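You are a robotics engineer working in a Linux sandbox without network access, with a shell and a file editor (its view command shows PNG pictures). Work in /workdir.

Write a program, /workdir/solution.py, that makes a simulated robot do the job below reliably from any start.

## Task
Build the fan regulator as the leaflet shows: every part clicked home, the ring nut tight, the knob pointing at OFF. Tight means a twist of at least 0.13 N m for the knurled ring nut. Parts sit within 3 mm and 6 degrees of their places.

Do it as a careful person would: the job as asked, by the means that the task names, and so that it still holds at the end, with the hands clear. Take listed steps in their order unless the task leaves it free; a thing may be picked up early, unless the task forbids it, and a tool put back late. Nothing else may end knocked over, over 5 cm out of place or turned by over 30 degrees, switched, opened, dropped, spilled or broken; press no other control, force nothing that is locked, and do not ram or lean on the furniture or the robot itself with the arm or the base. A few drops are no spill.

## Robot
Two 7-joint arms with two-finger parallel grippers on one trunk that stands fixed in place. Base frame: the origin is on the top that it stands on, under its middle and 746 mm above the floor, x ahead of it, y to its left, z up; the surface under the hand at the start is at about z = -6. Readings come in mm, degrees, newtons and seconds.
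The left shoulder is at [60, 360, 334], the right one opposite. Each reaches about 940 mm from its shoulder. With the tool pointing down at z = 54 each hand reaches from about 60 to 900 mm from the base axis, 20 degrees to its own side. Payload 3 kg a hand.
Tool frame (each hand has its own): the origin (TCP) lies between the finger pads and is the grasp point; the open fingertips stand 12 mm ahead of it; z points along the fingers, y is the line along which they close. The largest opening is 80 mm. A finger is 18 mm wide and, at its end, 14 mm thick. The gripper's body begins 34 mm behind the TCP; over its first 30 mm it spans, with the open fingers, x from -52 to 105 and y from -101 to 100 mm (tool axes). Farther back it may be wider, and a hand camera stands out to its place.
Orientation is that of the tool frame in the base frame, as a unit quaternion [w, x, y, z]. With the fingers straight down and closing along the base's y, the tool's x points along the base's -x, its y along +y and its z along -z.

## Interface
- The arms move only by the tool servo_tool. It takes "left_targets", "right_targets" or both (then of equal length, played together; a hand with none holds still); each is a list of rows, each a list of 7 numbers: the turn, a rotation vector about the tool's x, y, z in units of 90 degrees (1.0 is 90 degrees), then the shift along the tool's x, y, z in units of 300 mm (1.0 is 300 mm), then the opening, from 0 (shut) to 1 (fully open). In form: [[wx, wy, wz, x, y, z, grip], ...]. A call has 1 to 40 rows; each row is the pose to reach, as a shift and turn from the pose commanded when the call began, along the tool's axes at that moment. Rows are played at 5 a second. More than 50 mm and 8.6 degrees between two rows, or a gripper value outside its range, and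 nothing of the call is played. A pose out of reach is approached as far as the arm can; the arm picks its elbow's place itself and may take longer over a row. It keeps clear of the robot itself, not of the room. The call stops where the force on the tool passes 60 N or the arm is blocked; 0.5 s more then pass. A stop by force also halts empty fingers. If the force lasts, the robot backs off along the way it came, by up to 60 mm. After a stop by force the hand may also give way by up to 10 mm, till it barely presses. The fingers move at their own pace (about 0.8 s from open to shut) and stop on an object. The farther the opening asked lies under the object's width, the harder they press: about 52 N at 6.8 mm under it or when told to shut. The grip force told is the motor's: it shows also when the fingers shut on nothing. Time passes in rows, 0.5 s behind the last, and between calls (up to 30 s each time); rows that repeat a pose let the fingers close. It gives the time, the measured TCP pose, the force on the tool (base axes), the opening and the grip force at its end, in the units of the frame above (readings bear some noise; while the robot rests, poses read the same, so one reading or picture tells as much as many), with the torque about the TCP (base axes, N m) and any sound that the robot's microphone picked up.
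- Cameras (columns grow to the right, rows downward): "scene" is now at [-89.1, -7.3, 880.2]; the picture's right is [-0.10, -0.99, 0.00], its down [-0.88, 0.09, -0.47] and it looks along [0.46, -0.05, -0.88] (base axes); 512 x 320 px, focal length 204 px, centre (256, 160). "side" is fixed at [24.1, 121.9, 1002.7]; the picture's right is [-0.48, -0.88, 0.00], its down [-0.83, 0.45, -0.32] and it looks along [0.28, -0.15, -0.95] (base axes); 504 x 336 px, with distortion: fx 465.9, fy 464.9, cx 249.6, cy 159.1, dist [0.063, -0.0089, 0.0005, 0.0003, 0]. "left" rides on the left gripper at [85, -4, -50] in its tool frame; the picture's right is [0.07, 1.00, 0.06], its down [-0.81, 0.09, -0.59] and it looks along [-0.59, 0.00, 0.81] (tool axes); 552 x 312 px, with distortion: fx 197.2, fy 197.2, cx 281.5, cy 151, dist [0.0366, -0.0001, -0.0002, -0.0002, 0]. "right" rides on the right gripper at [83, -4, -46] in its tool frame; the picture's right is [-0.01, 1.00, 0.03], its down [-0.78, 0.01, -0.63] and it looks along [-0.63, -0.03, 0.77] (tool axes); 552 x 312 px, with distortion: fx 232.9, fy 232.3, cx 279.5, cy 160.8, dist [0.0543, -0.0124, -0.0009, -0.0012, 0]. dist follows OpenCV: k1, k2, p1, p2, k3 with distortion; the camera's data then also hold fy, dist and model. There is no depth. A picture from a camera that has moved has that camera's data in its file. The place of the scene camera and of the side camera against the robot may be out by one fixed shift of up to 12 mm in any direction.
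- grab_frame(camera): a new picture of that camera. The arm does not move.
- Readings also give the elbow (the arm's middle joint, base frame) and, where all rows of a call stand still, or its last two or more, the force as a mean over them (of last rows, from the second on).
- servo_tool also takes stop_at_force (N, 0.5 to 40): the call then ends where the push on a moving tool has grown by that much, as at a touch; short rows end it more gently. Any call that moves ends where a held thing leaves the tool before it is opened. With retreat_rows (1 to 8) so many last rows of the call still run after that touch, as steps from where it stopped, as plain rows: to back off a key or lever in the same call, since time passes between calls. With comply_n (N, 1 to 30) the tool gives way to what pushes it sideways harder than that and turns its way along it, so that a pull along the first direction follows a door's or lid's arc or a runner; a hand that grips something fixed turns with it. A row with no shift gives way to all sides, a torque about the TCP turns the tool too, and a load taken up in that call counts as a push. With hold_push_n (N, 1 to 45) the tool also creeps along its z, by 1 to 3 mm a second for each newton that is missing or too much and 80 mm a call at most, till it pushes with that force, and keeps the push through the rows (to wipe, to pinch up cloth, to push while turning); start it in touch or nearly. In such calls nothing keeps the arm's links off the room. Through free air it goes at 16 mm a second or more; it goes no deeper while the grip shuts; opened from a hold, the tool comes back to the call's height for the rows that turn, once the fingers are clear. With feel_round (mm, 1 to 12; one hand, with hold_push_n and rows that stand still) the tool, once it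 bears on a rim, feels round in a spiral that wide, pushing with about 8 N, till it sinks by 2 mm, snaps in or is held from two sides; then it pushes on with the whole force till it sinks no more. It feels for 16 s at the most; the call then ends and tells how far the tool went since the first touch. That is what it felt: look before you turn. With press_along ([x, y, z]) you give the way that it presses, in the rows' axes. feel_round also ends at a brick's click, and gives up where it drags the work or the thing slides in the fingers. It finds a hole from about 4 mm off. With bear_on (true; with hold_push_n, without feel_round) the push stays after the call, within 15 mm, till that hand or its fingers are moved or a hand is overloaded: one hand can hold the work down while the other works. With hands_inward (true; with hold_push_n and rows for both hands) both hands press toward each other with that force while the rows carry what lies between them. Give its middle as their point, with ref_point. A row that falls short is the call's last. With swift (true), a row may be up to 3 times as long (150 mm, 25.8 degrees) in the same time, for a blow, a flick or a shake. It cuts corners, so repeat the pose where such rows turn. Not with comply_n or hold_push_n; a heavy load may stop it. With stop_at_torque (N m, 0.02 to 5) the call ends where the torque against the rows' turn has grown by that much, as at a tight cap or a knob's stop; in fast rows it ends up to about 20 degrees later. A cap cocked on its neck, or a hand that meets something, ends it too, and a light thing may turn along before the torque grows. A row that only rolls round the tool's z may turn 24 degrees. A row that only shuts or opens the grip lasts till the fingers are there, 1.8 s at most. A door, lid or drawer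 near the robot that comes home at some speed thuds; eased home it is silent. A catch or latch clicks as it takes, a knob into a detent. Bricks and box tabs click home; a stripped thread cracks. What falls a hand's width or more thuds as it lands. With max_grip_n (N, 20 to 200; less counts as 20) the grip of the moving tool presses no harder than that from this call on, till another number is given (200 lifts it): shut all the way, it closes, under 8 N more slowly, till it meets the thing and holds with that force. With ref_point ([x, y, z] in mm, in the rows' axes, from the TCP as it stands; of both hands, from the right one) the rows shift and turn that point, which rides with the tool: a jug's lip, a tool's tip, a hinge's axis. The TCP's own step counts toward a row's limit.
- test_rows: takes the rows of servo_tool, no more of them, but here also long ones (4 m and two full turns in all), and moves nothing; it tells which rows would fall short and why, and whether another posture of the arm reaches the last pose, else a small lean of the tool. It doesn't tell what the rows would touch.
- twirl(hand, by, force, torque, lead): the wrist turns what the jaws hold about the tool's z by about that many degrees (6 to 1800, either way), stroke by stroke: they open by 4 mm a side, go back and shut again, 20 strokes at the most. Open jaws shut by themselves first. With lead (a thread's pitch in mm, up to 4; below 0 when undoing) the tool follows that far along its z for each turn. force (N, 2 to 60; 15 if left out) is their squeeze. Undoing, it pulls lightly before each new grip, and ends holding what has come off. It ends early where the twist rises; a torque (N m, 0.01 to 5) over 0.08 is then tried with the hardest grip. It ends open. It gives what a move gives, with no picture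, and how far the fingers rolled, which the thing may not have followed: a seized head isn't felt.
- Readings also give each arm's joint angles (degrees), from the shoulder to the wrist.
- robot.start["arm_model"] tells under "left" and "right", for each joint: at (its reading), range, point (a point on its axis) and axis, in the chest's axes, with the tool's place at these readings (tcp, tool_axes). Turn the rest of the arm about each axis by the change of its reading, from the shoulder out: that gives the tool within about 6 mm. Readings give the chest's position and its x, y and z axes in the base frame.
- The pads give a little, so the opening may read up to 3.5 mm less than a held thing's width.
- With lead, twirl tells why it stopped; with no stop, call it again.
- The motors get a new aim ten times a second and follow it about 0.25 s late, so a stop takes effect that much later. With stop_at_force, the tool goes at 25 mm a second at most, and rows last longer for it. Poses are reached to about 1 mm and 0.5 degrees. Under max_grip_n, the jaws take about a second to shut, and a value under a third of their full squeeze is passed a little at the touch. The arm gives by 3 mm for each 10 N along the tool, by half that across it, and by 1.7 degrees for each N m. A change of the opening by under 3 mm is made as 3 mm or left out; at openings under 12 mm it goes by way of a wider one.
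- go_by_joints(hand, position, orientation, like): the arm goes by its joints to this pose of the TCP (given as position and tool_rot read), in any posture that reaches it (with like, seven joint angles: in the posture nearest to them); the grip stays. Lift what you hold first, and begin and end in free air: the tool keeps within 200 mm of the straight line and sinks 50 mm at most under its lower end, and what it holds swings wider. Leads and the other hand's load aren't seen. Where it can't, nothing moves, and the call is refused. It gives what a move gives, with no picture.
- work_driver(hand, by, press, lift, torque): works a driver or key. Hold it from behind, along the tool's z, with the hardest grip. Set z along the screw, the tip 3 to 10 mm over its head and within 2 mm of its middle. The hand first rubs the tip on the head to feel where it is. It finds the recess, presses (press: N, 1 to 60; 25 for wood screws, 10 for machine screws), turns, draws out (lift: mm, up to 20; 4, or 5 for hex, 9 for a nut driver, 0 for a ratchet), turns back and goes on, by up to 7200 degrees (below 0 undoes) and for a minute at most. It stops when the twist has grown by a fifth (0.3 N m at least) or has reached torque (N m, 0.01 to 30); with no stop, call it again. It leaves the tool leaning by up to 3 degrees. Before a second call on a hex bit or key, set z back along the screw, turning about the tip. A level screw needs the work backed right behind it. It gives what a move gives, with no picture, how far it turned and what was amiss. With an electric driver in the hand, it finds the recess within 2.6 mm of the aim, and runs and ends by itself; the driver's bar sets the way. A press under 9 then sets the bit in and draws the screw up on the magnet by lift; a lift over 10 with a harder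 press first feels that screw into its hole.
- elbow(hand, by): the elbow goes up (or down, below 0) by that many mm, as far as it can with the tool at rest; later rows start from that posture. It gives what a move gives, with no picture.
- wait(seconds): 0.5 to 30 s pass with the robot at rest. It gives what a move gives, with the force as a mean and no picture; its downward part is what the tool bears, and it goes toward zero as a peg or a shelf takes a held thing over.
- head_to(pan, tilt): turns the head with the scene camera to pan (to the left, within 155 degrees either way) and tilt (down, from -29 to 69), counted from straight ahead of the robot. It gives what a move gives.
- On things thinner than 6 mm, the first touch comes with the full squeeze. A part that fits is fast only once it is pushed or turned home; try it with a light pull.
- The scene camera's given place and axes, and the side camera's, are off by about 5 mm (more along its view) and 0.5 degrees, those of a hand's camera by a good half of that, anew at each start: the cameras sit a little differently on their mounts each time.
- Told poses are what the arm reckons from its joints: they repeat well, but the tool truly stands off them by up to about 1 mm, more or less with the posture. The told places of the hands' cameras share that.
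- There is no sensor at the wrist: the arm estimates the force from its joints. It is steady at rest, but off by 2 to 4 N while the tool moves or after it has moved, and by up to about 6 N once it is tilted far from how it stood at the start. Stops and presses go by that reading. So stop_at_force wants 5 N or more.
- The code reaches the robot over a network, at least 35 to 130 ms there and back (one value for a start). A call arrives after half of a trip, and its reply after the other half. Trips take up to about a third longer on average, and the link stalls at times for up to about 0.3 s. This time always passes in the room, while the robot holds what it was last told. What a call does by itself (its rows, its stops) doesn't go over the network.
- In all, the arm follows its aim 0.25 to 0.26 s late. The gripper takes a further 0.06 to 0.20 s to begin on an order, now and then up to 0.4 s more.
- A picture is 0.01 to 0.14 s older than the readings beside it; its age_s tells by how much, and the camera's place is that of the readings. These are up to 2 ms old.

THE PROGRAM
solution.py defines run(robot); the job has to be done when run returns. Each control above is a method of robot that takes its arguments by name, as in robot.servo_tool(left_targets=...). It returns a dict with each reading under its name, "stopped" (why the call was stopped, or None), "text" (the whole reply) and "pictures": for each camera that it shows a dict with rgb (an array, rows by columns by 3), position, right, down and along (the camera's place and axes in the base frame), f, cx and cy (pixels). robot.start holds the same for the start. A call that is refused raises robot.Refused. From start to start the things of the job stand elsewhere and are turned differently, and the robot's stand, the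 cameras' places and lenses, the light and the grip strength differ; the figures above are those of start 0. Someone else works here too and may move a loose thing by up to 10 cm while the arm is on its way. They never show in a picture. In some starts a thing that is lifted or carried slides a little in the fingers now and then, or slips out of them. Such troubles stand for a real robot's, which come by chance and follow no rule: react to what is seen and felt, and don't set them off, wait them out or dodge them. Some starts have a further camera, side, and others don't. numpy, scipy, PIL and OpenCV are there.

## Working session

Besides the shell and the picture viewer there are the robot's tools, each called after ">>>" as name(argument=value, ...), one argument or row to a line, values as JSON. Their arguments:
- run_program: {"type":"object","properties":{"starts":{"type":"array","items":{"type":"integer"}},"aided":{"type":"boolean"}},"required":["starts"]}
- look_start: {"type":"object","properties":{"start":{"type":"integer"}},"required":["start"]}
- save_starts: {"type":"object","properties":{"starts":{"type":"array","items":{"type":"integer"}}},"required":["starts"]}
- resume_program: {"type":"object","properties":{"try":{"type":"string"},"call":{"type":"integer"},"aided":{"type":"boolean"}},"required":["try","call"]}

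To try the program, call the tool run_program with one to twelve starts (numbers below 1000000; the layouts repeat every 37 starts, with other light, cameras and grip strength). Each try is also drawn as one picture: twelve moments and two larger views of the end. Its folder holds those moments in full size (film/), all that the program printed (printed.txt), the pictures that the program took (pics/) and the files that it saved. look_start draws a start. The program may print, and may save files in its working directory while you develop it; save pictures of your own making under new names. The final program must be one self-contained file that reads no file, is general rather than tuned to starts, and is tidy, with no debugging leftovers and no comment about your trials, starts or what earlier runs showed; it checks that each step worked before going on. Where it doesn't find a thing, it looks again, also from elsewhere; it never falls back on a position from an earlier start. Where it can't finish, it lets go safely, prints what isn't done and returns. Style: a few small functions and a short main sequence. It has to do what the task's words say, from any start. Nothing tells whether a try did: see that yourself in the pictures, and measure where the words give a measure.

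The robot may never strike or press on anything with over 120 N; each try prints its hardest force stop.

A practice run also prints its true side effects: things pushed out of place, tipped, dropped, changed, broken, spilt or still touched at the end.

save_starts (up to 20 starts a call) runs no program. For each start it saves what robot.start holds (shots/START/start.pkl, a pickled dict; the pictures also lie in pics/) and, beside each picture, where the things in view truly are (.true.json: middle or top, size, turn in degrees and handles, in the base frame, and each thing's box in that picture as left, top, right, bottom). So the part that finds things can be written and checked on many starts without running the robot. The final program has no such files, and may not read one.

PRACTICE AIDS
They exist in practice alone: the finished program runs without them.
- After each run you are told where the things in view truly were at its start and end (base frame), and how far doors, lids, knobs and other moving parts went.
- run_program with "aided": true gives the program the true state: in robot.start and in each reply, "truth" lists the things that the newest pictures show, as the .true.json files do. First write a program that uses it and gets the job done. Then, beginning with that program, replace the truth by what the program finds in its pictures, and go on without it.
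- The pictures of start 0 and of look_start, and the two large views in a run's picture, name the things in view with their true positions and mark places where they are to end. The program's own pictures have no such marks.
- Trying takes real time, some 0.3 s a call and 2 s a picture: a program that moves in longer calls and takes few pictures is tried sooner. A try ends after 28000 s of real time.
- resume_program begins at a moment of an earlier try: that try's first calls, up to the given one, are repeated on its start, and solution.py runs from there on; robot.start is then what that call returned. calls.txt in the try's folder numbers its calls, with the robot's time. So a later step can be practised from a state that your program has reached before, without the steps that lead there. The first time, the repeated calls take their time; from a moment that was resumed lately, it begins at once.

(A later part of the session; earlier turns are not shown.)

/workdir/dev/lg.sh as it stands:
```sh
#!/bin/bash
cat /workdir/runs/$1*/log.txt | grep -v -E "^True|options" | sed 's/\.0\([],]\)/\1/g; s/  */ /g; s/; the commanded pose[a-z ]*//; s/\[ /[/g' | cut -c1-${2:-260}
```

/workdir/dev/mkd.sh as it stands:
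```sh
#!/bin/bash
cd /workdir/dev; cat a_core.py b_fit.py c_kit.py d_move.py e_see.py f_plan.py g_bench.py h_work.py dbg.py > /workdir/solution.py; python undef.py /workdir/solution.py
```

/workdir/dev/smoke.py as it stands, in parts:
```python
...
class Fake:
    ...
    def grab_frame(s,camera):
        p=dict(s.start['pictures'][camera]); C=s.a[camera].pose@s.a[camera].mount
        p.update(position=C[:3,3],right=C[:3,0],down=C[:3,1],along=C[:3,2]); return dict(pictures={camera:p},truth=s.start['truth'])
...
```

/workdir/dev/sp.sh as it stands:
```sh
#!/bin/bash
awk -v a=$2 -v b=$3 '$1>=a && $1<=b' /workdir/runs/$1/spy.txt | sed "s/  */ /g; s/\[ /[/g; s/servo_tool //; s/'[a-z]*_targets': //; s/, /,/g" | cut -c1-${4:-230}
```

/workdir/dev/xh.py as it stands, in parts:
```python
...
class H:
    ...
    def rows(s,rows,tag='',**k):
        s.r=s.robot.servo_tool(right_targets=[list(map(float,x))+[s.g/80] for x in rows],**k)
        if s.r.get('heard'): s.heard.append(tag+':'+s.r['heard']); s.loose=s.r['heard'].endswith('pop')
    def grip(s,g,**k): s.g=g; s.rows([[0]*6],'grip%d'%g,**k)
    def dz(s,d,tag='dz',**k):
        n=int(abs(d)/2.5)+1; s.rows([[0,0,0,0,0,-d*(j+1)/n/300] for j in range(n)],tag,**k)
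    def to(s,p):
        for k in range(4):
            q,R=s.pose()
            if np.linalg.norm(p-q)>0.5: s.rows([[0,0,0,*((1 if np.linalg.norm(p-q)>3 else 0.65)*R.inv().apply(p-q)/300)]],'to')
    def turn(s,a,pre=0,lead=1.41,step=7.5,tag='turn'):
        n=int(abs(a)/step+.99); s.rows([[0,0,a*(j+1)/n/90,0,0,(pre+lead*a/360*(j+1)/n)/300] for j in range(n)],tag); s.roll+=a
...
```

>>> resume_program(
  try="060_start6",
  call=815,
  aided=true,
)

```text
start 6: the program ran to its end; ended at 2813 s after 1201 calls; force stops 0; side effects: fr nut is still touched; picture: runs/069_start6/film.png
truly, at the start (base frame, mm): dial plate middle [362.0, -90.0, 19.0], turned -165.0 degrees; circuit board middle [347.0, 386.0, 20.0], turned -72.0 degrees; rotary switch middle [238.0, 340.0, 18.0], turned 46.0 degrees; large capacitor middle [351.0, 501.0, 11.0], turned 39.0 degrees; medium capacitor middle [373.0, 270.0, 10.0], turned 173.0 degrees; small capacitor middle [378.0, 303.0, 9.0], turned -112.0 degrees; ceramic resistor middle [192.0, 11.0, 10.0], turned 173.0 degrees; regulator cover middle [361.0, 60.0, 22.0], turned 4.0 degrees; knurled ring nut middle [177.0, -98.0, -2.0], turned -88.0 degrees; regulator knob middle [149.0, 36.0, 3.0], turned 165.0 degrees; fan regulator leaflet middle [557.0, 176.0, 127.0], turned -91.0 degrees; regulator base middle [309.0, 181.0, 15.0], turned -89.0 degrees
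truly, at the end (base frame, mm): dial plate middle [309.0, 183.0, 44.0], turned -90.0 degrees; rotary switch middle [309.0, 183.0, 43.0], turned -89.0 degrees; regulator cover middle [309.0, 183.0, 29.0], turned -89.0 degrees; knurled ring nut middle [309.0, 182.0, 61.0], turned 26.0 degrees; regulator knob middle [149.0, 36.0, 3.0], turned 165.0 degrees; regulator base middle [309.0, 183.0, 15.0], turned -89.0 degrees; regulator kit board middle [300.0, 182.0, 6.0], turned -89.0 degrees; fan regulator leaflet middle [557.0, 176.0, 127.0], turned -91.0 degrees
 -77.0, 0, [55.0, 62.0]), [-2.5, -2.6, 9.5], [-2.7, 0.1, 9.3], (58.0, -176.0, 0, [55.0, 62.0]), [-2.8, -0.3, 8.2], (58.0, 84.0, 0, [54.0, 61.0])]
     undone ['undo:snap'] [-1.2, 1.6, -2.2] [(62.0, 40.0, 0, [58.0, 65.0])]
27 D ['top:pop'] [(59.0, 40.0, 0, [55.0, 62.0]), [-0.9, 0.4, 3.4], [-1.1, -0.1, 4.5], (58.0, -56.0, 0, [55.0, 62.0]), [-1.7, 0.7, 8.8], (58.0, -156.0, 0, [54.0, 61.0])]
     undone ['undo:snap', 'undo:pop'] [0.0, 1.9, -1.5] [(63.0, 157.0, 0, [59.0, 66.0])]
28 C ['turn:pop'] ['mended', ['dz:snap'], (59.0, 155.0, 0, [55.0, 62.0]), [0.1, 1.7, 7.1], (58.0, 54.0, 0, [55.0, 62.0])]
29 F ['top:pop'] ['mended', ['dz:snap'], (59.0, -89.0, 0, [55.0, 62.0]), [-2.5, -0.9, 10.1], [-2.2, 2.3, 7.2], (58.0, 171.0, 0, [55.0, 62.0]), [-2.7, 3.2, 4.8], (58.0, 73.0, 1, [54.0, 62.0])]
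30 D ['dz:pop'] ['mended', ['dz:snap'], (59.0, 25.0, 0, [55.0, 62.0]), [-1.4, 0.9, 3.8], [-1.5, 0.5, 3.4], (58.0, -51.0, 0, [55.0, 62.0]), [-1.5, 1.3, 5.8], (58.0, -150.0, 0, [54.0, 61.0])]
     undone ['undo:snap'] [-0.4, 2.6, -1.6] [(61.0, 162.0, 0, [58.0, 65.0])]
31 C ['turn:pop'] [(59.0, 162.0, 0, [55.0, 62.0]), [-2.6, -2.0, 8.1], (58.0, 61.0, 0, [55.0, 62.0])]
     undone ['undo:snap'] [0.3, 2.6, -1.8] [(61.0, -83.0, 0, [58.0, 65.0])]
32 F ['top:pop'] [(59.0, -83.0, 0, [55.0, 62.0]), [-1.9, -2.3, 9.4], [-2.5, 0.5, 7.7], (58.0, 178.0, 0, [55.0, 62.0]), [-2.4, 1.9, 6.3], (58.0, 80.0, 0, [54.0, 61.0])]
33 D ['top:pop'] ['mended', ['dz:snap'], (59.0, 37.0, 0, [55.0, 62.0]), [-1.7, 0.5, 5.1], [-0.4, 0.3, 3.5], (58.0, -61.0, 0, [55.0, 62.0]), [-2.0, 0.9, 6.1], (58.0, -159.0, 0, [54.0, 61.0])]
     undone ['grip31:snap', 'undo:pop'] [-0.5, 1.7, -1.7] [(62.0, 156.0, 0, [59.0, 66.0])]
34 C ['turn:pop'] ['mended', ['dz:snap'], (59.0, 155.0, 0, [55.0, 62.0]), [-2.6, -1.4, 9.4], (58.0, 55.0, 0, [55.0, 62.0])]
     undone ['undo:snap'] [-0.9, 2.0, -1.7] [(62.0, -90.0, 1, [58.0, 66.0])]
35 F ['top:pop'] [(59.0, -90.0, 0, [55.0, 62.0]), [-2.0, -1.0, 9.2], [-0.4, -2.3, 8.9], (58.0, 171.0, 0, [55.0, 62.0]), [-0.6, -0.6, 9.0], (58.0, 71.0, 0, [54.0, 61.0])]
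     undone ['undo:snap'] [0.4, 1.4, -1.7] [(61.0, 26.0, 0, [58.0, 65.0])]
{'D': ['turn:pop', '', '', '', 'top:pop', 'top:pop', 'turn:pop', 'top:pop', 'top:pop', 'top:pop', 'dz:pop', 'top:pop'], 'C': ['', '', '', '', 'turn:pop', 'turn:pop', 'turn:pop', '', 'turn:pop', 'turn:pop', 'turn:pop', 'turn:pop'], 'F': ['', '', '', 'top:pop dz:snap turn:pop', 'turn:pop', 'top:pop', 'top:pop', 'top:pop', 'top:pop', 'top:pop', 'top:pop', 'top:pop']}
```

```bash
cd /workdir/dev; sed 's/\.0\([]),]\)/\1/g' ../runs/069_start6/printed.txt | head -44 | cut -c1-210
```

```text
0 D ['turn:pop'] [(59, 126, 0, [55, 62]), [-2, -0.3, 5.2], [0.7, 1.3, 4.9], (58, 29, 0, [55, 62]), [-2.8, -0.2, 8.4], (58, -71, 0, [54, 61])]
     undone ['grip31:snap'] [-0.8, 1.9, -0.7] [(61, -119, 0, [58, 65])]
1 C [] [(58, -167, 0, [55, 62]), [-2.5, -4.3, 7.5], (58, 93, 0, [54, 62])]
2 F [] [(58, -52, 0, [55, 62]), [-3, -1.9, 10.1], [-0.9, -0.2, 8.4], (58, -151, 0, [55, 62]), [1.9, -3.2, 9], (58, 109, 0, [54, 61])]
3 D [] [(58, 63, 0, [55, 62]), [-1.7, -1.1, 5.3], [-0.2, 0.7, 4.8], (58, -22, 0, [55, 62]), [-6.2, -2, 10.4], (58, -122, 0, [54, 61])]
4 C [] [(58, -167, 0, [55, 62]), [-0.7, 1.7, 8.3], (58, 93, 0, [55, 62])]
5 F [] [(58, -34, 0, [55, 62]), [-2.6, -2, 10.1], [-0.4, 1, 7.3], (58, -134, 0, [55, 62]), [-0.3, -2.7, 9.4], (58, 126, 0, [54, 61])]
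6 D [] [(58, 80, 0, [55, 62]), [-1.9, 1.2, 5], [-0.7, 0.1, 3.4], (58, -11, 0, [55, 62]), [-2.4, -0.2, 8.8], (58, -111, 0, [54, 61])]
7 C [] [(58, -157, 0, [55, 62]), [-3.4, -2.3, 10.3], (58, 103, 0, [55, 62])]
8 F [] [(58, -41, 0, [55, 62]), [-2, -2, 9.7], [-0.3, 0.8, 7.4], (58, -141, 0, [55, 62]), [-2.6, -2, 10.3], (58, 120, 0, [54, 61])]
9 D [] [(58, 74, 0, [55, 62]), [-1.7, -0.5, 5.3], [-1.9, -0.6, 6.2], (58, -15, 0, [55, 62]), [-5.1, -2.2, 9.4], (58, -115, 0, [54, 61])]
10 C [] [(58, -161, 0, [55, 62]), [-0.5, -1.3, 8.7], (58, 98, 0, [55, 62])]
11 F ['top:pop', 'dz:snap', 'turn:pop'] [(58, -47, 0, [55, 62]), [0.4, 1.2, 8.9], [-0.4, 0.8, 7.9], (58, -147, 0, [55, 62]), [-3.5, -3.1, 8.5], (58, 113, 0, [54, 61])]
     undone ['grip31:snap', 'lift:pop'] [-1.7, 0.8, -1.4] [(61, 61, 1, [58, 65])]
12 D ['top:pop'] ['mended', ['dz:snap'], (59, 60, 0, [55, 62]), [-3.4, -0.3, 5.9], [-1.8, -0.4, 5.2], (58, -32, 0, [55, 62]), [-2.5, -0.7, 8.9], (58, -132, 0, [54, 61])]
     undone ['undo:snap'] [-0.6, 1, 0.3] [(61, -176, 1, [58, 65])]
13 C ['turn:pop'] [(59, -174, 0, [55, 62]), [-0.4, -2.5, 11], (58, 90, 0, [55, 62])]
     undone ['undo:snap'] [-1.5, 1.1, 0] [(62, -56, 1, [58, 65])]
14 F ['turn:pop'] [(59, -56, 0, [55, 62]), [-2.6, -0.1, 9.9], [-1.8, 1.3, 7.8], (58, -155, 0, [55, 62]), [-0.5, -1.3, 7.9], (58, 105, 0, [54, 61])]
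     undone ['undo:snap'] [-0.9, 1.9, -0.7] [(61, 61, 0, [58, 65])]
15 D ['top:pop'] [(59, 60, 0, [55, 62]), [-2.1, 0.3, 5.3], [-2, -1.4, 4.2], (58, -29, 0, [55, 62]), [-3.5, -0.5, 6.5], (58, -130, 0, [54, 61])]
     undone ['grip31:snap'] [0.1, 2.9, -0.7] [(61, -174, 0, [58, 65])]
16 C ['turn:pop'] [(59, -159, 0, [55, 62]), [0, -0.1, 8.4], (58, 104, 0, [55, 62])]
     undone ['undo:snap'] [-1.2, 1, -0.9] [(62, -41, 0, [58, 66])]
17 F ['top:pop'] [(59, -40, 0, [55, 62]), [0, 0, 8.1], [-0.6, 1.5, 8.4], (58, -139, 0, [55, 62]), [-0.9, 1.2, 8.9], (58, 122, 0, [54, 61])]
     undone ['undo:snap'] [-0.5, 0.7, 0.5] [(62, 74, 0, [58, 65])]
18 D ['turn:pop'] [(59, 74, 0, [55, 62]), [-1.4, 0.7, 6], [-0.6, -0.2, 4.1], (58, -21, 0, [55, 62]), [-3.5, -0.7, 8.2], (58, -121, 0, [54, 61])]
     undone ['undo:snap'] [-0.9, 1.6, -2.5] [(62, -165, 0, [58, 65])]
19 C ['turn:pop'] [(59, -164, 0, [55, 62]), [0.3, -1.3, 6.3], (58, 94, 0, [55, 62])]
     undone ['undo:snap'] [-0.3, 1, -0.8] [(61, -51, 1, [57, 65])]
20 F ['top:pop'] [(59, -60, 0, [55, 62]), [-2, -2.5, 10.6], [-1.9, -1.4, 9.2], (58, -157, 0, [55, 62]), [-1.6, 1.7, 6.1], (58, 103, 0, [54, 61])]
     undone ['undo:snap'] [-0.6, 1.9, -0.3] [(62, 59, 0, [58, 65])]
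21 D ['top:pop'] [(59, 59, 0, [55, 62]), [0.2, 1, 4.6], [1.4, 0.4, 5.2], (58, -40, 0, [55, 62]), [-2.7, -0.5, 8.2], (58, -140, 0, [54, 61])]
     undone ['undo:snap'] [-1.4, 2.9, -1.1] [(62, 176, 0, [58, 65])]
22 C [] [(59, 177, 0, [55, 62]), [-1.7, -1.1, 10.6], (58, 77, 0, [55, 62])]
     undone ['dz:pop', 'undo:snap'] [-1.3, 0.4, -0.4] [(61, -68, 1, [58, 65])]
23 F ['top:pop'] [(59, -69, 0, [55, 62]), [-0.9, -3.1, 9.9], [-3.5, -2.2, 8.8], (58, -165, 0, [55, 62]), [-3.4, 2.6, 8.7], (58, 94, 1, [54, 62])]
     undone ['undo:snap'] [-1, 2.4, -1.4] [(62, 51, 0, [58, 65])]
24 D ['top:pop'] [(59, 51, 0, [55, 62]), [-0.6, 0.4, 5.8], [0.7, 0.8, 4.6], (58, -41, 0, [55, 62]), [-2.3, -1.5, 7.4], (58, -141, 0, [54, 61])]
     undone ['undo:snap'] [-0.8, 0.5, -0.7] [(62, 172, 0, [58, 66])]
25 C ['turn:pop'] [(59, 172, 0, [55, 62]), [-0.3, 1.7, 8.2], (58, 69, 0, [55, 62])]
26 F ['top:pop'] ['mended', ['dz:snap'], (59, -77, 0, [55, 62]), [-2.5, -2.6, 9.5], [-2.7, 0.1, 9.3], (58, -176, 0, [55, 62]), [-2.8, -0.3, 8.2], (58, 84, 0, [54, 61])]
     undone ['undo:snap'] [-1.2, 1.6, -2.2] [(62, 40, 0, [58, 65])]
27 D ['top:pop'] [(59, 40, 0, [55, 62]), [-0.9, 0.4, 3.4], [-1.1, -0.1, 4.5], (58, -56, 0, [55, 62]), [-1.7, 0.7, 8.8], (58, -156, 0, [54, 61])]
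```

```bash
cd /workdir/dev; cat xh.py > x13.py; cat >> x13.py <<'E'
def run(robot):
    h=H(robot); p0=np.array([308.5,181.9,68.2])
    def sw():
        t=robot.grab_frame(camera='right')['truth']; return [(x['centre'][2],x['yaw']) for x in t if x['name'] in('knurled ring nut','rotary switch','regulator cover')]
    for k in range(3):
        h.turn(210); h.grip(31); h.turn(-210,lead=0); h.r=robot.elbow(hand='right',by=150); p0[2]-=0.82; h.to(p0); h.grip(0,max_grip_n=20); print('stroke',k,h.heard,sw())
    h.turn(100); p0[2]-=0.4
    for k in range(10):
        h.heard=[]; sign=[-1,1][k%2]
        h.grip(31); h.to(p0); h.grip(0,max_grip_n=20)
        h.turn(-sign*45); up=0
        while not h.loose and up<5: h.dz(0.7,tag='up'); up+=0.7; f=h.f
        h.turn(sign*20,tag='loose'); h.rows([[0,0,sign*j/90,0,0,min(j/10,1)*(up+1.5)/300] for j in range(1,26)],'down'); h.rows([[0]*6]*15,'wait')
        a=list(h.heard); h.heard=[]; s=sw()
        h.dz(-2); h.turn(100,tag='cw'); h.dz(3); h.turn(-100,tag='ccw')
        print(k,sign,'up %.1f'%up,f,a,s,'TEST',h.heard)
E
cp x13.py ../solution.py
```

```text
(no output)
```

>>> resume_program(
  try="060_start6",
  call=815,
  aided=true,
)

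```text
start 6: the program ran to its end; ended at 1638 s after 237 calls; force stops 0; side effects: fr nut is still touched; picture: runs/070_start6/film.png
truly, at the start (base frame, mm): dial plate middle [362.0, -90.0, 19.0], turned -165.0 degrees; circuit board middle [347.0, 386.0, 20.0], turned -72.0 degrees; rotary switch middle [238.0, 340.0, 18.0], turned 46.0 degrees; large capacitor middle [351.0, 501.0, 11.0], turned 39.0 degrees; medium capacitor middle [373.0, 270.0, 10.0], turned 173.0 degrees; small capacitor middle [378.0, 303.0, 9.0], turned -112.0 degrees; ceramic resistor middle [192.0, 11.0, 10.0], turned 173.0 degrees; regulator cover middle [361.0, 60.0, 22.0], turned 4.0 degrees; knurled ring nut middle [177.0, -98.0, -2.0], turned -88.0 degrees; regulator knob middle [149.0, 36.0, 3.0], turned 165.0 degrees; fan regulator leaflet middle [557.0, 176.0, 127.0], turned -91.0 degrees; regulator base middle [309.0, 181.0, 15.0], turned -89.0 degrees
truly, at the end (base frame, mm): dial plate middle [310.0, 183.0, 44.0], turned -89.0 degrees; rotary switch middle [309.0, 182.0, 43.0], turned -91.0 degrees; regulator cover middle [309.0, 182.0, 29.0], turned -89.0 degrees; knurled ring nut middle [309.0, 182.0, 56.0], turned 117.0 degrees; regulator knob middle [149.0, 36.0, 3.0], turned 165.0 degrees; regulator base middle [309.0, 182.0, 15.0], turned -89.0 degrees; regulator kit board middle [300.0, 182.0, 6.0], turned -89.0 degrees; fan regulator leaflet middle [557.0, 176.0, 127.0], turned -91.0 degrees
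stroke 0 [] [(43.0, -90.0), (29.0, -90.0), (58.0, -84.0)]
stroke 1 ['turn:pop', 'grip31:snap'] [(43.0, -91.0), (29.0, -89.0), (57.0, 67.0)]
stroke 2 ['turn:pop', 'grip31:snap'] [(43.0, -90.0), (29.0, -89.0), (56.0, -143.0)]
0 -1 up 5.6 [-1.3, 1.5, -3.3] [] [(43.0, -89.0), (29.0, -88.0), (56.0, 117.0)] TEST []
1 1 up 5.6 [-0.6, -0.4, -5.0] [] [(43.0, -90.0), (29.0, -89.0), (56.0, 116.0)] TEST []
2 -1 up 5.6 [-0.2, 0.8, -3.4] [] [(43.0, -90.0), (29.0, -88.0), (56.0, 117.0)] TEST []
3 1 up 5.6 [-2.0, 0.7, -3.2] [] [(43.0, -90.0), (29.0, -89.0), (56.0, 117.0)] TEST []
4 -1 up 5.6 [-0.7, 0.5, -4.2] [] [(43.0, -90.0), (29.0, -89.0), (56.0, 117.0)] TEST []
5 1 up 5.6 [-0.6, 1.3, -4.3] [] [(43.0, -90.0), (29.0, -89.0), (56.0, 117.0)] TEST []
6 -1 up 5.6 [0.1, 1.1, -3.9] [] [(43.0, -89.0), (29.0, -88.0), (56.0, 117.0)] TEST []
7 1 up 5.6 [-0.4, -0.1, -4.6] [] [(43.0, -91.0), (29.0, -90.0), (56.0, 117.0)] TEST []
8 -1 up 5.6 [-1.2, 0.5, -4.2] [] [(43.0, -90.0), (29.0, -88.0), (56.0, 117.0)] TEST []
9 1 up 5.6 [-0.5, 2.0, -3.6] [] [(43.0, -91.0), (29.0, -89.0), (56.0, 117.0)] TEST []
```

```bash
cd /workdir/dev; ./mkd.sh >/dev/null; for d in /workdir/runs/05[156]_* /workdir/runs/06[067]_*; do if grep -qE "(stroke|twirl).*pop" $d/log.txt; then echo "$(basename $d) first:$(grep -E 'stroke|twirl' $d/log.txt | grep -v slow | grep -n -m1 pop | cut -d: -f1) end:$(grep twirl $d/log.txt | tail -1 | grep -oE '(pop|snap)' | tr '\n' ' ') | mend: $(grep -A3 'FINGERTIPS rotary' $d/log.txt | grep press | head -1) | insert: $(sed -n '/^rotary switch/,/^small/p' $d/log.txt | grep press | tail -1)"; else echo "$(basename $d) - $(sed -n '/^rotary switch/,/^small/p' $d/log.txt | grep press | tail -1 | grep -oE '[0-9]* snap')" >> /tmp/nopop; fi; done; cut -d- -f2 /tmp/nopop | sed 's/snap//' | tr '\n'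 ','; rm /tmp/nopop
```

```text
051_start1002 first:2 end:pop pop snap  | mend:   press 82.0/4 81.4/40 81.4/50 NO CLICK | insert:   press 43.8/5 43.8/5 snap
051_start1008 first:1 end:pop  | mend:   press 81.2/4 80.7/44 80.7/50 snap | insert:   press 40.6/4 40.6/4 39.5/9 snap
051_start1014 first:8 end:pop pop  | mend:   press 78.0/4 77.7/46 77.7/54 snap | insert:   press 38.8/6 38.8/6 37.6/13 snap
055_start1017 first:2 end:pop  | mend:   press 83.2/7 82.9/49 82.8/55 snap | insert:   press snap
055_start1026 first:1 end:pop snap pop  | mend:   press 81.4/4 81.1/46 81.0/52 snap | insert:   press 40.4/5 40.4/5 snap
056_start1026 first:1 end:pop snap pop snap pop snap  | mend:   press 81.1/3 80.9/46 80.8/53 NO CLICK | insert:   press snap
056_start1033 first:2 end:pop snap pop snap pop snap pop  | mend:   press snap | insert:   press snap
056_start6 first:1 end:pop snap  | mend:   press 78.5/7 78.4/48 78.4/54 NO CLICK | insert:   press snap
060_start1017 first:1 end:pop snap pop snap  | mend:   press 83.1/6 83.2/46 83.1/51 NO CLICK | insert:   press snap
060_start1026 first:1 end:pop snap pop snap  | mend:   press 81.3/4 81.0/47 81.0/54 NO CLICK | insert:   press snap
060_start1033 first:1 end:pop snap  | mend:   press 83.6/6 83.2/48 83.2/56 NO CLICK | insert:   press snap
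060_start1037 first:4 end:pop snap  | mend:   press 82.9/8 82.4/50 82.4/54 NO CLICK | insert:   press 43.2/4 43.0/19 42.1/26 snap
060_start6 first:1 end:pop snap  | mend:   press 78.3/5 78.1/48 78.1/54 NO CLICK | insert:   press 38.6/5 38.6/5 snap
066_start1026 first:8 end:pop snap  | mend:   press 81.2/5 80.7/52 80.7/54 NO CLICK | insert:   press snap
066_start1033 first:1 end:pop snap  | mend:   press 83.7/7 83.3/43 83.2/48 NO CLICK | insert:   press snap
066_start1037 first:1 end:pop snap  | mend:   press 82.9/7 82.5/48 82.5/53 NO CLICK | insert:   press 43.6/4 43.3/17 42.4/27 snap
066_start1039 first:1 end:pop snap  | mend:   press 82.1/5 81.7/46 81.8/55 NO CLICK | insert:   press 44.8/6 44.4/23 43.3/28 snap
066_start6 first:1 end:pop snap pop snap  | mend:   press 78.4/6 78.4/45 78.3/49 NO CLICK | insert:   press snap
067_start1026 first:4 end:pop snap  | mend:   press 81.3/3 81.1/46 81.1/52 NO CLICK | insert:   press snap
067_start1033 first:1 end:pop snap pop snap  | mend:   press 83.5/7 83.3/48 83.1/57 NO CLICK | insert:   press snap
067_start2002 first:1 end:pop snap  | mend:   press 78.1/4 77.9/48 77.9/54 NO CLICK | insert:   press 38.8/5 38.8/5 37.7/11 snap
067_start6 first:1 end:pop snap pop  | mend:   press snap | insert:   press 39.5/7 39.5/7 38.5/11 snap
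 12 , 12 , 24 , 39 , 12 , , 16 , 47 , 28 , 47 , 41 , , 22 , 18 , 38 ,  , 3 , 2 , 33 , , 49 , 17 , 18 ,  , 45 , 16 , 12 , 45 , 24 , 14 , 28 , 37 ,  , 44 , 12 , 48 , 25 , 28 ,  , 53 , 14 , 12 , 13 , 25 ,
```

```bash
cd /workdir/dev; grep -l "HEARD IN" /workdir/runs/0[56]*/log.txt; ./lg.sh 067_start2002 170 | sed -n '/^ring nut/,/stroke/p' | grep -vE " stock " | awk '!/ short |ELBOW/ || c++<8' | head -50; ./sp.sh 067_start2002 733 740
```

```text
ring nut t1176 call 711
 untwist left [63. -16. -37. 68. -12. 125. 21.] 
 locate ['l124', 'r126'] q0.60 a0.95 @[176.6 -320.8 -3.5] tilt 180
 lower stopped [0.37 0.41 38.19] [-1.7 -0.2 0. ] None 127
 FAILED the hand met something on its way down t1231 call 738
 host 3 q0.71/0.71 [0. -0.2] [-0.1]
 locate ['l139', 'r141'] q0.65 a0.96 @[176.8 -320.6 -3.2] tilt 180
 short left [182.7 -331.25 8.41] [69.97 59.48 0. 79.71 60.77 61.28 48.1 ] 24 row 24: the arm would meet the robot's body; short by 37.0 mm and 0.0 
 short left [182.7 -331.25 8.41] [69.97 59.48 0. 79.71 60.77 61.28 48.1 ] 23 row 23: the arm would meet the robot's body; short by 37.0 mm and 0.0 
 short left [182.7 -331.25 8.41] [69.97 59.48 0. 79.71 60.77 61.28 48.1 ] 23 row 23: the arm would meet the robot's body; short by 37.0 mm and 0.0 
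 short left [182.7 -331.25 8.41] [69.97 59.48 0. 79.71 60.77 61.28 48.1 ] 22 row 22: the arm would meet the robot's body; short by 37.0 mm and 0.0 
 FAILED no way to take the ring nut was found t1313 call 809
 host 3 q0.76/0.76 [0.1 0.2] [0.1]
 locate ['r153', 'r155'] q0.69 a0.94 @[176.3 -320.4 -3.3] tilt 0
 lower stopped [0.29 0.4 38.49] [0.9 -0.6 -0.4] None 156
 FAILED the hand met something on its way down t1445 call 876
 host 3 q0.68/0.68 [-0.2 -0.2] [-0.1]
 locate ['r168', 'r170'] q0.68 a0.93 @[176.3 -320.5 -3.4] tilt 180
 short left [183.27 -330.53 8.41] [70.56 57.4 0. 83.9 65.7 56.68 48.05] 24 row 24: the arm would meet the robot's body; short by 42.0 mm and 0.0 
 short left [183.27 -330.53 8.41] [70.56 57.4 0. 83.9 65.7 56.68 48.05] 24 row 24: the arm would meet the robot's body; short by 42.0 mm and 0.0 
 short left [183.27 -330.53 8.41] [70.56 57.4 0. 83.9 65.7 56.68 48.05] 24 row 24: the arm would meet the robot's body; short by 42.0 mm and 0.0 
 short left [183.27 -330.53 8.41] [70.56 57.4 0. 83.9 65.7 56.68 48.05] 23 row 23: the arm would meet the robot's body; short by 42.0 mm and 0.0 
 FAILED no way to take the ring nut was found t1492 call 944
 host 3 q0.74/0.74 [0.2 0.2] [0.1]
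 locate ['l182', 'r184'] q0.64 a0.96 @[176.8 -320.5 -3.2] tilt 0
 picked left tilt 50->50 cost -0.9 w 0.0/22.0 t1679 call 1023
 FAILED the hand holds 0 mm instead of 22 mm t1679 call 1023
 host 3 q0.76/0.76 [-0.3 -0.1] [-0.]
 locate ['l185', 'l187'] q0.23 a-0.79 @[331.3 40.5 57.8] tilt 0
 locate ['r196', 'r198'] q0.68 a0.97 @[185.7 -387.5 -3.7] tilt 0
 picked right tilt 50->50 cost -2.5 w 19.8/22.0 t1761 call 1079
 locate ['r199', 'r201'] q0.78 a0.93 @[265.5 -98.6 7.2] tilt 0
 picked right tilt 0->0 cost -7.5 FINAL w 19.8/22.0 t1799 call 1105
 load 202 q0.56/0.56 [0.01 0.01 -0.14] [-0. -0.1 -0. ] @[333.9 39.8 78.4] tilt 0
 host 1 q0.96/0.96 [-0.1 -0.6] [-0.2]
 touch [-0.3 0.2 12.7] [-0.5 -1.3 -1.4] 203 @[334.2 40.2 47.6] tilt 0
 stroke slow [0.24 0.03 0.7 ] [-1. -2.7 1. ]
733 t1220 r {1} [432.5,-294.2,731.7] [-2.6,-0.8,0.0] [0.19,-0.43,-0.27] 80.0 0.1 [8,-12,2,69,0,123,10] 
735 t1228 l {35} [294.1,-303.2,194.1] [0.6,-1.7,-1.7] [0.27,0.15,-0.3] 36.0 0.1 [51,48,14,72,33,80,46] 
736 t1230 l {7} [182.2,-320.1,71.7] [-0.1,-0.9,0.6] [0.07,0.08,-0.22] 36.0 0.1 [58,57,16,77,36,69,53] 
737 t1232 l {8,'stop_at_force': 8} [181.9,-320.0,46.6] [-1.7,-0.2,0.0] [0.25,-0.12,0.06] 36.0 0.1 [58,60,16,75,36,69,52] 
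739 t1233 l {1,'max_grip_n': 200} [181.9,-319.9,46.5] [-1.7,-0.3,0.1] [0.26,-0.13,0.05] 36.0 0.1 [58,60,16,75,36,69,52] 
740 t1234 l {2} [181.6,-319.7,73.4] [0.1,-0.7,-3.9] [0.12,0.29,-0.21] 36.0 0.1 [57,57,16,77,36,70,53] 
```

```bash
cd /workdir/dev; ./lg.sh 067_start2007 150 | sed -n '/^cover/,/^dial/p' | grep -vE " stock | short |ELBOW" | awk '!/touch/ || c++<4 || c>19'; echo; ./lg.sh 067_start2000 150 | grep -E "host|^[a-z]|FAILED" | head -40 | cut -c1-70; echo; ./lg.sh 067_start1039 150 | sed -n '/^dial/,/^ring/p' | grep -vE " stock | short |ELBOW"
```

```text
cover t1149 call 674
 locate ['l113', 'l115'] q0.83 a0.70 @[434.4 -41.5 21.9] tilt 0
 picked left tilt 10->0 cost -0.8 w 55.8/55.8 t1174 call 688
 put down [-0.3 0.81 4.04] [1.2 0.4 -0.2] 55.8
 locate ['l116', 'l118'] q0.87 a0.82 @[318.7 -86. 21.8] tilt 0
 picked left tilt 0->-0 cost -7.9 FINAL w 55.7/55.8 t1218 call 713
 load 119 q0.13/0.77 [0.45 -0.02 5.05] [-0. -0.4 -0.1] @[361.9 89.6 89.7] tilt 1
 host 1 q0.39/0.49 [2.8 6.2] [-0.5]
 touch [0.1 0.5 27.9] [-0.2 0.5 -0.1] 120 @[364.5 95.2 29.9] tilt 0
 touch [0.3 0.3 28. ] [1.2 0.3 -0.2] 121 @[364.5 95.2 29.9] tilt 0
 touch [0.8 -0.5 27.9] [0.7 1.6 0.4] 122 @[364.5 95.2 29.9] tilt 0
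 touch [-1.5 0.2 28. ] [0.4 -0.5 0.5] 123 @[364.5 95.2 29.9] tilt 0
 touch [1.3 -2. 27.8] [0.5 3.9 -0.6] 139 @[364.5 95.2 29.9] tilt 0
 touch [1.8 -0.8 27.7] [0.3 0.8 -1.3] 140 @[364.5 95.2 29.9] tilt 0
 FAILED the cover does not go into its seat t1330 call 844
 put down [0.58 0.26 4.82] [2.1 1.8 -0.5] 55.4
 host 3 q0.24/0.71 [-2.9 -6.6] [0.5]
 locate ['l141', 'l143'] q0.26 a-0.93 @[361.6 89.5 37.9] tilt 0
 locate ['r152', 'r154'] q0.77 a0.83 @[318.8 -86.6 21.7] tilt 0
 picked right tilt 0->-0 cost -7.9 FINAL w 55.7/55.8 t1434 call 916
 load 155 q0.70/0.70 [-0.25 -0.24 -0.27] [-0.2 -0.2 -0.2] @[362.1 88. 95.1] tilt 1
 host 1 q0.71/0.40 [-0.1 -0.2] [0.3]
 touch [-0.9 -0.3 1. ] [1. 0.1 2.5] 156 @[362. 88.2 29.8] tilt 0
 press 42.4/6 42.4/6 41.3/12 snap
 inspect 157 q0.87/0.87 [-0. 0.7 -0.1] [0. 0. 0.] snap @[362. 88.9 29.7] tilt 0
 host 3 q0.88/0.88 [-0.1 0.7] [0.]
 FITTED seated
dial plate t1471 call 940

mat q0.70 [337.57 72.14 4.31] leaflet q0.63 [598.05 131.64 164.62] {}
calibrated left 10 q0.65 [340.81 69.88 7.98] 0.967 [-0.85 -3.08 -3.26]
calibrated right 10 q0.61 [340.68 69.88 7.89] 0.965 [-1.84 1.22 -1.01]
leaflet [600.46 127.52 168.28]
circuit board t127 call 80
 host 1 q0.50/0.50 [-0.1 0.1] [0.1]
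 host 3 q0.87/0.87 [0.4 0.9] [-0.1]
rotary switch t207 call 126
 host 1 q0.94/0.94 [-0.3 -0. ] [0.]
 host 3 q0.79/0.79 [0.4 -0.3] [0.1]
small capacitor t352 call 212
 FAILED the hand met something on its way down t387 call 232
 host 3 q0.89/0.89 [-0.1 0. ] [0.]
 host 1 q0.93/0.93 [0. 0.1] [-0.1]
 host 3 q0.83/0.83 [0.1 0.2] [-0.1]
medium capacitor t628 call 396
 host 1 q0.93/0.93 [-0.2 0.4] [0.]
 host 3 q0.79/0.79 [-0.1 -0.2] [0.1]
large capacitor t745 call 472
 host 1 q0.94/0.61 [0.1 0.5] [-0.]
 host 3 q0.79/0.79 [-0. -0.3] [0.]
terminal block t837 call 534
 host 1 q0.95/0.95 [-0. -0.1] [-0.]
 host 3 q0.78/0.78 [-0.2 -0.6] [-0.1]
ceramic resistor t977 call 617
 host 1 q0.92/0.92 [0.1 -0. ] [-0.]
 host 3 q0.74/0.61 [0. 0.3] [-0.1]
cover t1120 call 715
 host 1 q0.97/0.64 [0.4 0.3] [0.2]
 host 3 q0.90/0.90 [0.2 0. ] [0.2]
dial plate t1178 call 757
 host 1 q0.55/0.92 [-0.8 4. ] [0.]
 host 3 q0.75/0.75 [0.2 -0.5] [0.1]
ring nut t1235 call 796
 host 1 q0.97/0.97 [-0.2 0.3] [0.]
 host 3 q0.82/0.82 [-0.5 0.5] [0.6]
knob t1580 call 944
 host 1 q0.96/0.96 [0.3 -0.1] [0.1]
 host 3 q0.92/0.92 [0.6 0.2] [-0.5]
real 1504 cpu 95 pics 162

dial plate t1312 call 841
 locate ['r135', 'r137'] q0.68 a0.87 @[370. -244.7 19.8] tilt 0
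 picked right tilt 0->-0 cost -7.6 FINAL w 51.1/52.3 t1335 call 855
 load 138 q0.62/0.62 [-0.03 -0.02 0.15] [-0. 0. 0.] @[354.3 37.9 83.4] tilt 0
 host 1 q0.93/0.93 [-0.2 0.2] [0.]
 touch [-0.7 0.2 -0.1] [0.4 0.5 1.7] 139 @[353.5 38. 45.9] tilt 0
 press 56.9/5 56.8/20 56.8/23 NO CLICK
 host 3 q0.82/0.82 [0.1 0.2] [-0.1]
 inspect 140 q0.72/0.72 [0.4 0. -0.1] [0.2 0.7 -0.2] @[354. 38.2 45.8] tilt 1
 FITTED seated
ring nut t1364 call 878
```

```bash
cd /workdir/dev; ls ../runs/067_start1039; ./lg.sh 067_start1039 130 | sed -n '/^ring/,$p' | grep -vE " stock | short |ELBOW|slow"; cat v2.py v4.py
```

```text
calls.txt
film
film.png
log.txt
pics
printed.txt
shots.pkl
solution.py
spy.txt
ring nut t1364 call 878
 untwist right [-11. -12. 16. 68. 4. 124. 6.] 
 stopped stopped in row 4 (left hand): the arm was blocked (arm near the other arm)[216.7 -283. 109.8] [54.4 38.9 24.4 100.5 -21.4
 travel missed left [228.28 -301.5 87.93] [216.7 -283. 109.8] [54.4 38.9 24.4 100.5 -21.4 45.2 -31.2] stopped in row 4 (left hand)
 locate ['l143', 'l145'] q0.97 a0.96 @[221.7 -271.6 9.9] tilt 0
 picked left tilt 0->-0 cost -7.6 FINAL w 21.3/22.9 t1416 call 903
 load 146 q0.69/0.69 [0. -0. -0.1] [-0. 0. -0.] @[354. 38.2 84.4] tilt 0
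 host 1 q0.96/0.96 [-0. 0.2] [0.]
 touch [0.6 -0.1 13.2] [0.4 2.2 1.2] 147 @[353.7 38. 51.8] tilt 0
 stroke [-0.13 0.08 -0.42] [-0.9 2.8 3.6] 21.1 [4.6 37. -33.7 -126.1] 148 None
 stroke [0.17 -0.12 0.23] [0.6 2.2 6.3] 21.7 [5. 36.5 -34.1 -125.7] 149 None
 stroke [0.27 0.08 0.08] [0.4 1.6 3.8] 20.7 [4.7 36.8 -34.3 -125.9] 150 None
 stroke [0.27 -0.32 -0.37] [4.3 0.3 4.4] 20.9 [4.7 36.7 -35.7 -123.8] 151 None
 stroke [0.57 -0.42 -0.52] [0.8 -1.1 3. ] 21.7 [4.2 37. -37.1 -123.6] 152 None
 stroke [0.17 -0.02 0.13] [0.6 -1.2 4.3] 20.7 [3.1 38. -37.1 -123.5] 153 None
 stroke [0.47 -0.42 -0.22] [3.2 2. 3.7] 20.9 [2.6 38.4 -37.9 -122.9] 154 None
 stroke [0.37 -0.12 -0.37] [-1.2 1. 4.6] 21.7 [1.9 38.8 -38.9 -122.6] 155 None
 stroke [-0.03 0.18 0.08] [0.1 1. 4.6] 21.5 [2. 38.7 -39.2 -121.3] 156 None
 stroke [-1.33 0.38 0.13] [-3. 3.9 7.5] 21.5 [2.3 38.6 -39.7 -121. ] 157 None
 twirl 2.0 t rose to the torque asked for [0.77 -0.02 0.63] [-0.3 1.9 0.2] 21.7 158 None
 twirl 2.0 t rose to the torque asked for [0.87 0.08 0.33] [-2. 2.1 0.2] 22.0 159 None
 host 3 q0.85/0.85 [-1. -1.2] [0.7]
 inspect 160 q0.68/0.67 [0.3 0.3 0.6] [-0.1 -0.3 -1. ] @[353.1 37.1 52.3] tilt 0
 FITTED seated
knob t1737 call 1034
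 locate ['l163', 'l165'] q0.57 a0.73 @[192.7 -125.3 9.8] tilt 34
 picked left tilt 0->-25 cost -3.7 w 27.2/29.1 t1766 call 1049
 locate ['l166', 'l168'] q0.51 a0.95 @[317.6 -116. 14.6] tilt 0
 picked left tilt 0->0 cost -7.6 FINAL w 27.6/29.1 t1805 call 1076
 load 169 q0.77/0.77 [-0.38 -0.03 0.02] [-0. 1.5 0.1] @[352.6 36.5 89.1] tilt 2
 host 1 q0.92/0.92 [0.6 -0.1] [0.]
 touch [-0.1 -0.2 1. ] [-0.4 2.7 2.1] 170 @[352.8 36.8 66.5] tilt 0
 press 72.9/6 72.1/38 71.3/43 snap
 host 3 q0.88/0.88 [0.9 -0.5] [-0.7]
 inspect 171 q0.50/0.50 [0.4 0.6 -0.7] [-0. 0. -1.6] snap @[354. 36.9 65.9] tilt 0
 FITTED seated
 untwist left [32. -13. -16. 69. -4. 123. 14.] 
real 1675 cpu 107 pics 174
from util import *
import sys
S=load(sys.argv[1]); tags=sys.argv[2].split(',')
ims=[gam(s['pic']['rgb'],0.75) for i,s in enumerate(S) if s['tag'] in tags or str(i) in tags]
print([i for i,s in enumerate(S) if s['tag'] in tags or str(i) in tags])
mont(ims,int(sys.argv[3]),flip=True,scale=float(sys.argv[4]))
from util import *
import sys,cv2
ims=[]
for spec in sys.argv[1:]:
    run,ids=spec.split(':'); S=load(run)
    for i in ids.split(','):
        im=gam(S[int(i)]['pic']['rgb'],0.75)[::-1,::-1][0:190,170:380]
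        ims.append(cv2.resize(np.ascontiguousarray(im),None,fx=2,fy=2,interpolation=cv2.INTER_CUBIC))
mont(ims,4,flip=False,scale=1)
```

```bash
cd /workdir/dev; python v2.py 067_start1039 140,141,160,161,171,172 2 1.3
```

```text
[140, 141, 160, 161, 171, 172]
```

View /workdir/dev/m.png

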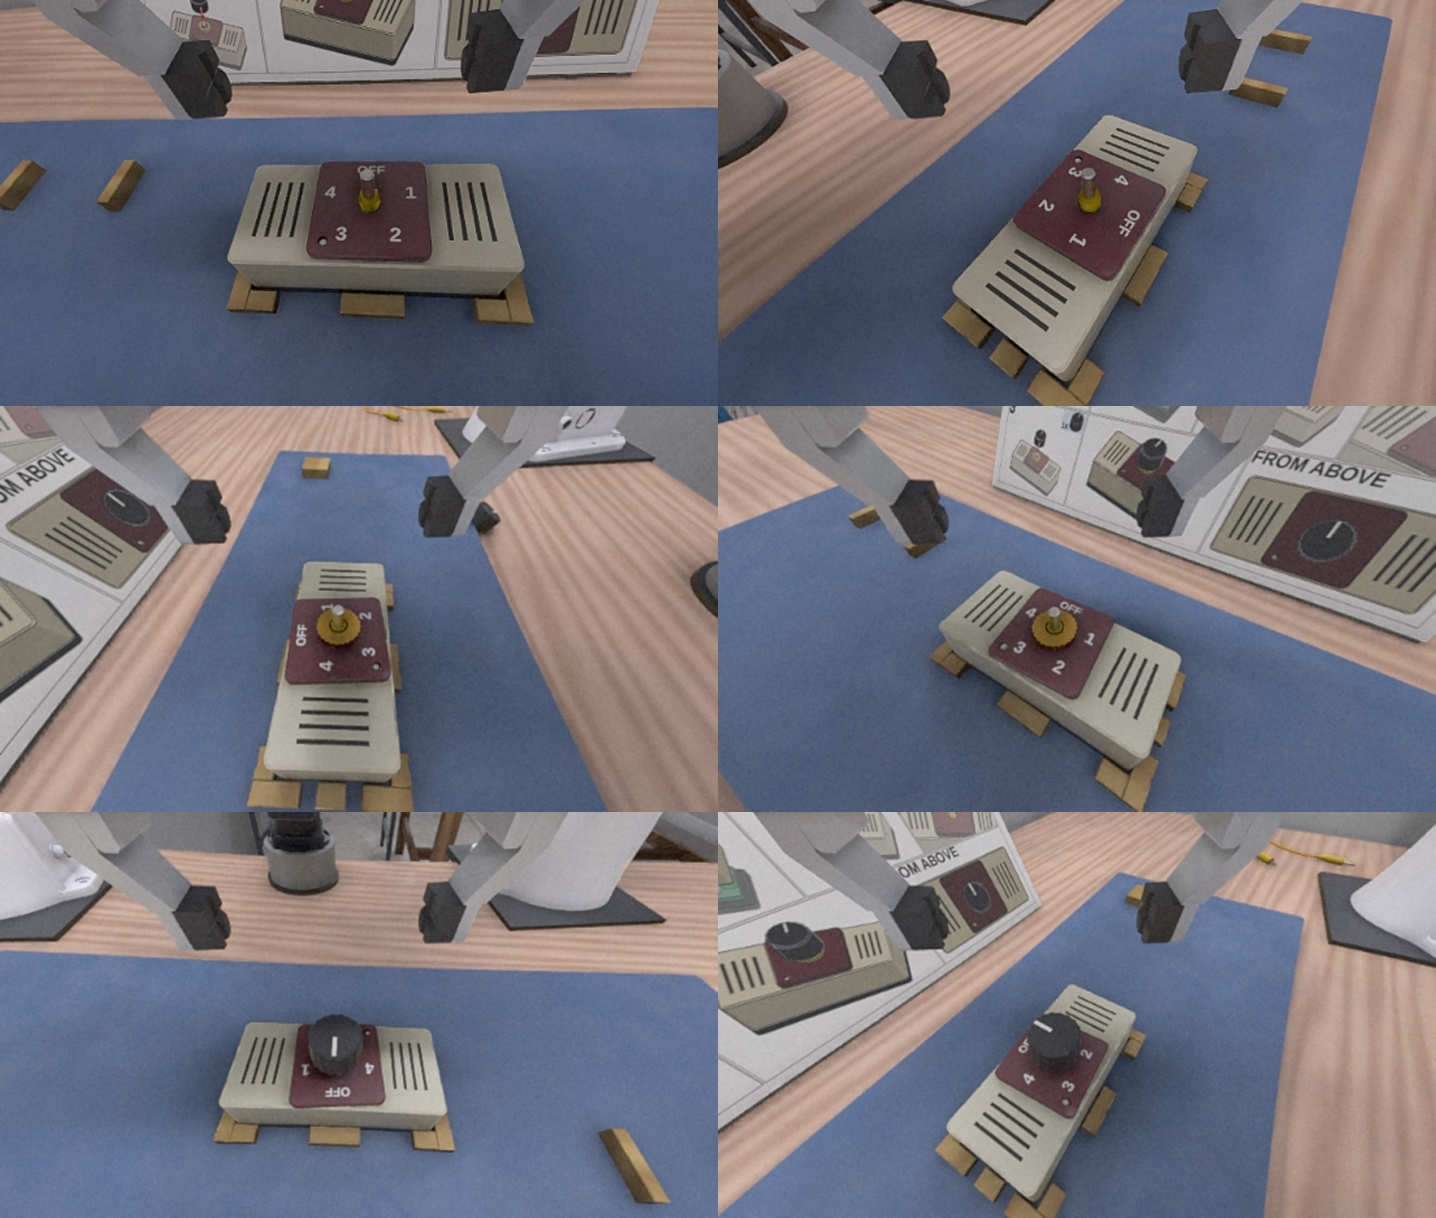

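```bash
cd /workdir/dev; for r in 051_start1003 066_start1040; do echo == $r; ./lg.sh $r 150 | sed -n '/^ring nut/,/ load/p' | grep -vE " stock |ELBOW" | awk '!/ short / || c++<3'; done; ./sp.sh 067_start2002 1015 1026 170; cat rb.py; python v2.py 067_start2002 125,126,127,184,196,197 3 0.9
```

```text
== 051_start1003
ring nut t1282 call 749
 locate ['r123', 'r125'] q0.76 a0.90 @[176.5 -320.5 -2.7] tilt 0
 short right [181.45 -320.25 9.25] [11.77 20.69 0. 165.72 10.17 43.68 -1.5 ] 36 row 35: the arm would meet the robot's body; short by 7.0 mm and 0.0 d
 short right [181.45 -320.25 9.25] [11.77 20.69 0. 165.72 10.17 43.68 -1.5 ] 21 row 21: the arm would meet the robot's body; short by 38.0 mm and 0.0 
 short right [182.12 -331.29 9.25] [15. 20.67 0. 165.84 -2.91 43.5 0.41] 36 row 35: the arm would meet the robot's body; short by 7.0 mm and 0.0 d
 picked left tilt 50->50 cost -0.9 w 20.2/22.0 t1370 call 783
 locate ['l126', 'l128'] q0.89 a0.96 @[291.2 -104.6 8.9] tilt 0
 picked left tilt 0->0 cost -7.5 FINAL w 19.9/22.1 t1430 call 813
 load 129 q0.63/0.63 [-0.01 0.03 -0.64] [0. 0. -0.] @[333.6 38.5 80.5] tilt 0
== 066_start1040
ring nut t1208 call 735
 untwist left [39. -14. -21. 70. -6. 123. 16.] 
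 locate ['r122', 'r124'] q0.78 a1.00 @[176.6 -320.1 -2.4] tilt 0
 short right [178.68 -319.83 9.73] [14.48 20.5 0. 165.98 6.63 43.57 -0.92] 32 row 31: the arm would meet the robot's body; short by 7.0 mm and 0.0 d
 short right [178.68 -319.83 9.73] [14.48 20.5 0. 165.98 6.63 43.57 -0.92] 38 row 37: the arm would meet the robot's body; short by 7.0 mm and 0.0 d
 short right [183.33 -330.31 9.73] [17.61 20.54 0. 165.73 -6.54 43.77 0.98] 32 row 31: the arm would meet the robot's body; short by 5.0 mm and 0.0 d
 lower stopped [0.38 -0.2 36.27] [0.9 -2.6 3.2] None 125
 FAILED the hand met something on its way down t1265 call 760
 host 3 q0.81/0.81 [-0.3 0. ] [-0.1]
 locate ['r137', 'r139'] q0.79 a1.00 @[176.5 -320.2 -2.1] tilt 0
 picked right tilt 50->50 cost -0.9 w 20.1/22.1 t1378 call 832
 locate ['r140', 'r142'] q0.90 a0.97 @[264.2 -99. 9. ] tilt 0
 picked right tilt 0->-0 cost -7.5 FINAL w 19.0/22.1 t1427 call 862
 load 143 q0.62/0.62 [-0. 0.02 -0.36] [0. 0. 0.] @[332.4 41.5 80.3] tilt 0
1015 t1667 l {35} [380.8,-273.8,323.6] [0.0,1.2,-2.3] [0.05,0.2,-0.21] 80.0 0.0 [30,32,29,86,35,66,47] 
1016 t1671 l {16} [194.3,-339.0,70.6] [-0.6,0.1,-1.1] [0.12,0.03,-0.17] 80.0 0.0 [47,53,30,94,46,36,62] 
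1017 t1672 wait r {'seconds': 0.5} [433.2,-294.7,731.5] [0.3,-1.8,-0.6] [0.2,-0.22,-0.16] 53.0 0.1 [20,-12,-7,69,-2,123,12] 
1018 t1673 l {1} [193.5,-339.4,71.6] [1.7,1.7,-2.2] [-0.06,0.24,-0.16] 80.0 0.0 [47,52,30,94,46,36,62] 
1019 t1674 l {1} [193.6,-340.1,71.6] [0.1,1.8,-2.7] [-0.03,0.14,-0.12] 80.0 0.0 [47,53,30,94,46,36,62] 
1020 t1674 l {1} [192.2,-340.3,71.2] [0.0,1.6,-1.3] [0.04,0.13,-0.14] 80.0 0.0 [47,53,30,94,46,37,62] 
1021 t1675 l {1} [192.8,-339.1,71.7] [-1.0,0.5,-2.7] [-0.05,0.16,-0.18] 80.0 0.0 [47,52,30,94,46,36,62] 
1022 t1678 l {8,'stop_at_force': 8} [193.1,-340.0,8.6] [1.0,0.1,-0.9] [0.19,0.24,-0.24] 80.0 0.1 [49,61,29,89,46,35,59] 
1023 t1680 l {1,'max_grip_n': 200} [193.2,-339.9,8.5] [1.1,0.1,-0.9] [0.2,0.24,-0.24] 0.0 21.2 [49,61,29,89,46,35,59] 
1024 t1680 l {1,'max_grip_n': 200} [193.2,-339.9,8.6] [1.0,0.2,-0.9] [0.19,0.23,-0.23] 0.0 21.2 [49,61,29,89,46,35,59] 
1025 t1681 l {1,'max_grip_n': 200} [193.1,-339.9,8.5] [1.0,0.1,-0.9] [0.19,0.23,-0.23] 10.0 0.0 [49,61,29,89,46,35,59] 
1026 t1683 l {5} [193.2,-339.4,73.9] [1.2,0.2,-2.0] [0.15,0.26,-0.3] 10.0 0.2 [47,52,30,94,46,37,63] 
"""Rebuild the bench of a run offline from its logged pictures."""
from util import *
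import tru as TR, sys, os, time
TN={'cover':'regulator cover','ring nut':'knurled ring nut','knob':'regulator knob'}
def full(): return module('a_core.py','b_fit.py','c_kit.py','d_move.py','e_see.py','f_plan.py','g_bench.py','h_work.py')
def bench(M,run):
    S=load(run); n=int(run.split('start')[1])%37
    B=M.Bench(types.SimpleNamespace(start=TR.start(n))); arms={a.side:a for a in B.arms}
    V=[]; T={}
    for i,s in enumerate(S):
        a=arms[s['side']]; a.told_mount=s['told']; a.width=s['width']; v=M.View(s['pic'],s['tool'],a); v.tag=s['tag']; v.index=i; v.truth=s.get('truth')
        T={**T,**{t['name']:t for t in v.truth or []}}; v.T=T; V.append(v)
    pre=[v for v in V if v.tag=='']; survey=[v for v in pre if v.camera[2,3]>270]
    f=f'/tmp/rb_{run}.pkl'
    if not os.path.exists(f):
        for a in B.arms: a.mount=a.told_mount
        mat,_=M.find_mat(survey); out={}
        for a in B.arms:
            N,q=M.fit(mat.like(M.NEST),[v for v in pre if v.arm is a],[5,5,5,0,0,2,0.03,5,3,5,0.4,0.4,0.4],(16,8,5,3,2,1.5,1.5)); out[a.side]=(a.mount,N.pose,N.scale)
        out['leaflet']=M.find_leaflet(survey,N)[0].pose; pickle.dump(out,open(f,'wb'))
    out=pickle.load(open(f,'rb'))
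    for a in B.arms: a.mount,P,s=out[a.side]; B.nests[a]=M.Thing(M.NEST,P,s); a.width=80
    B.leaflet=M.Thing(M.LEAFLET,out['leaflet'])
    return V,survey,B
[125, 126, 127, 184, 196, 197]
```

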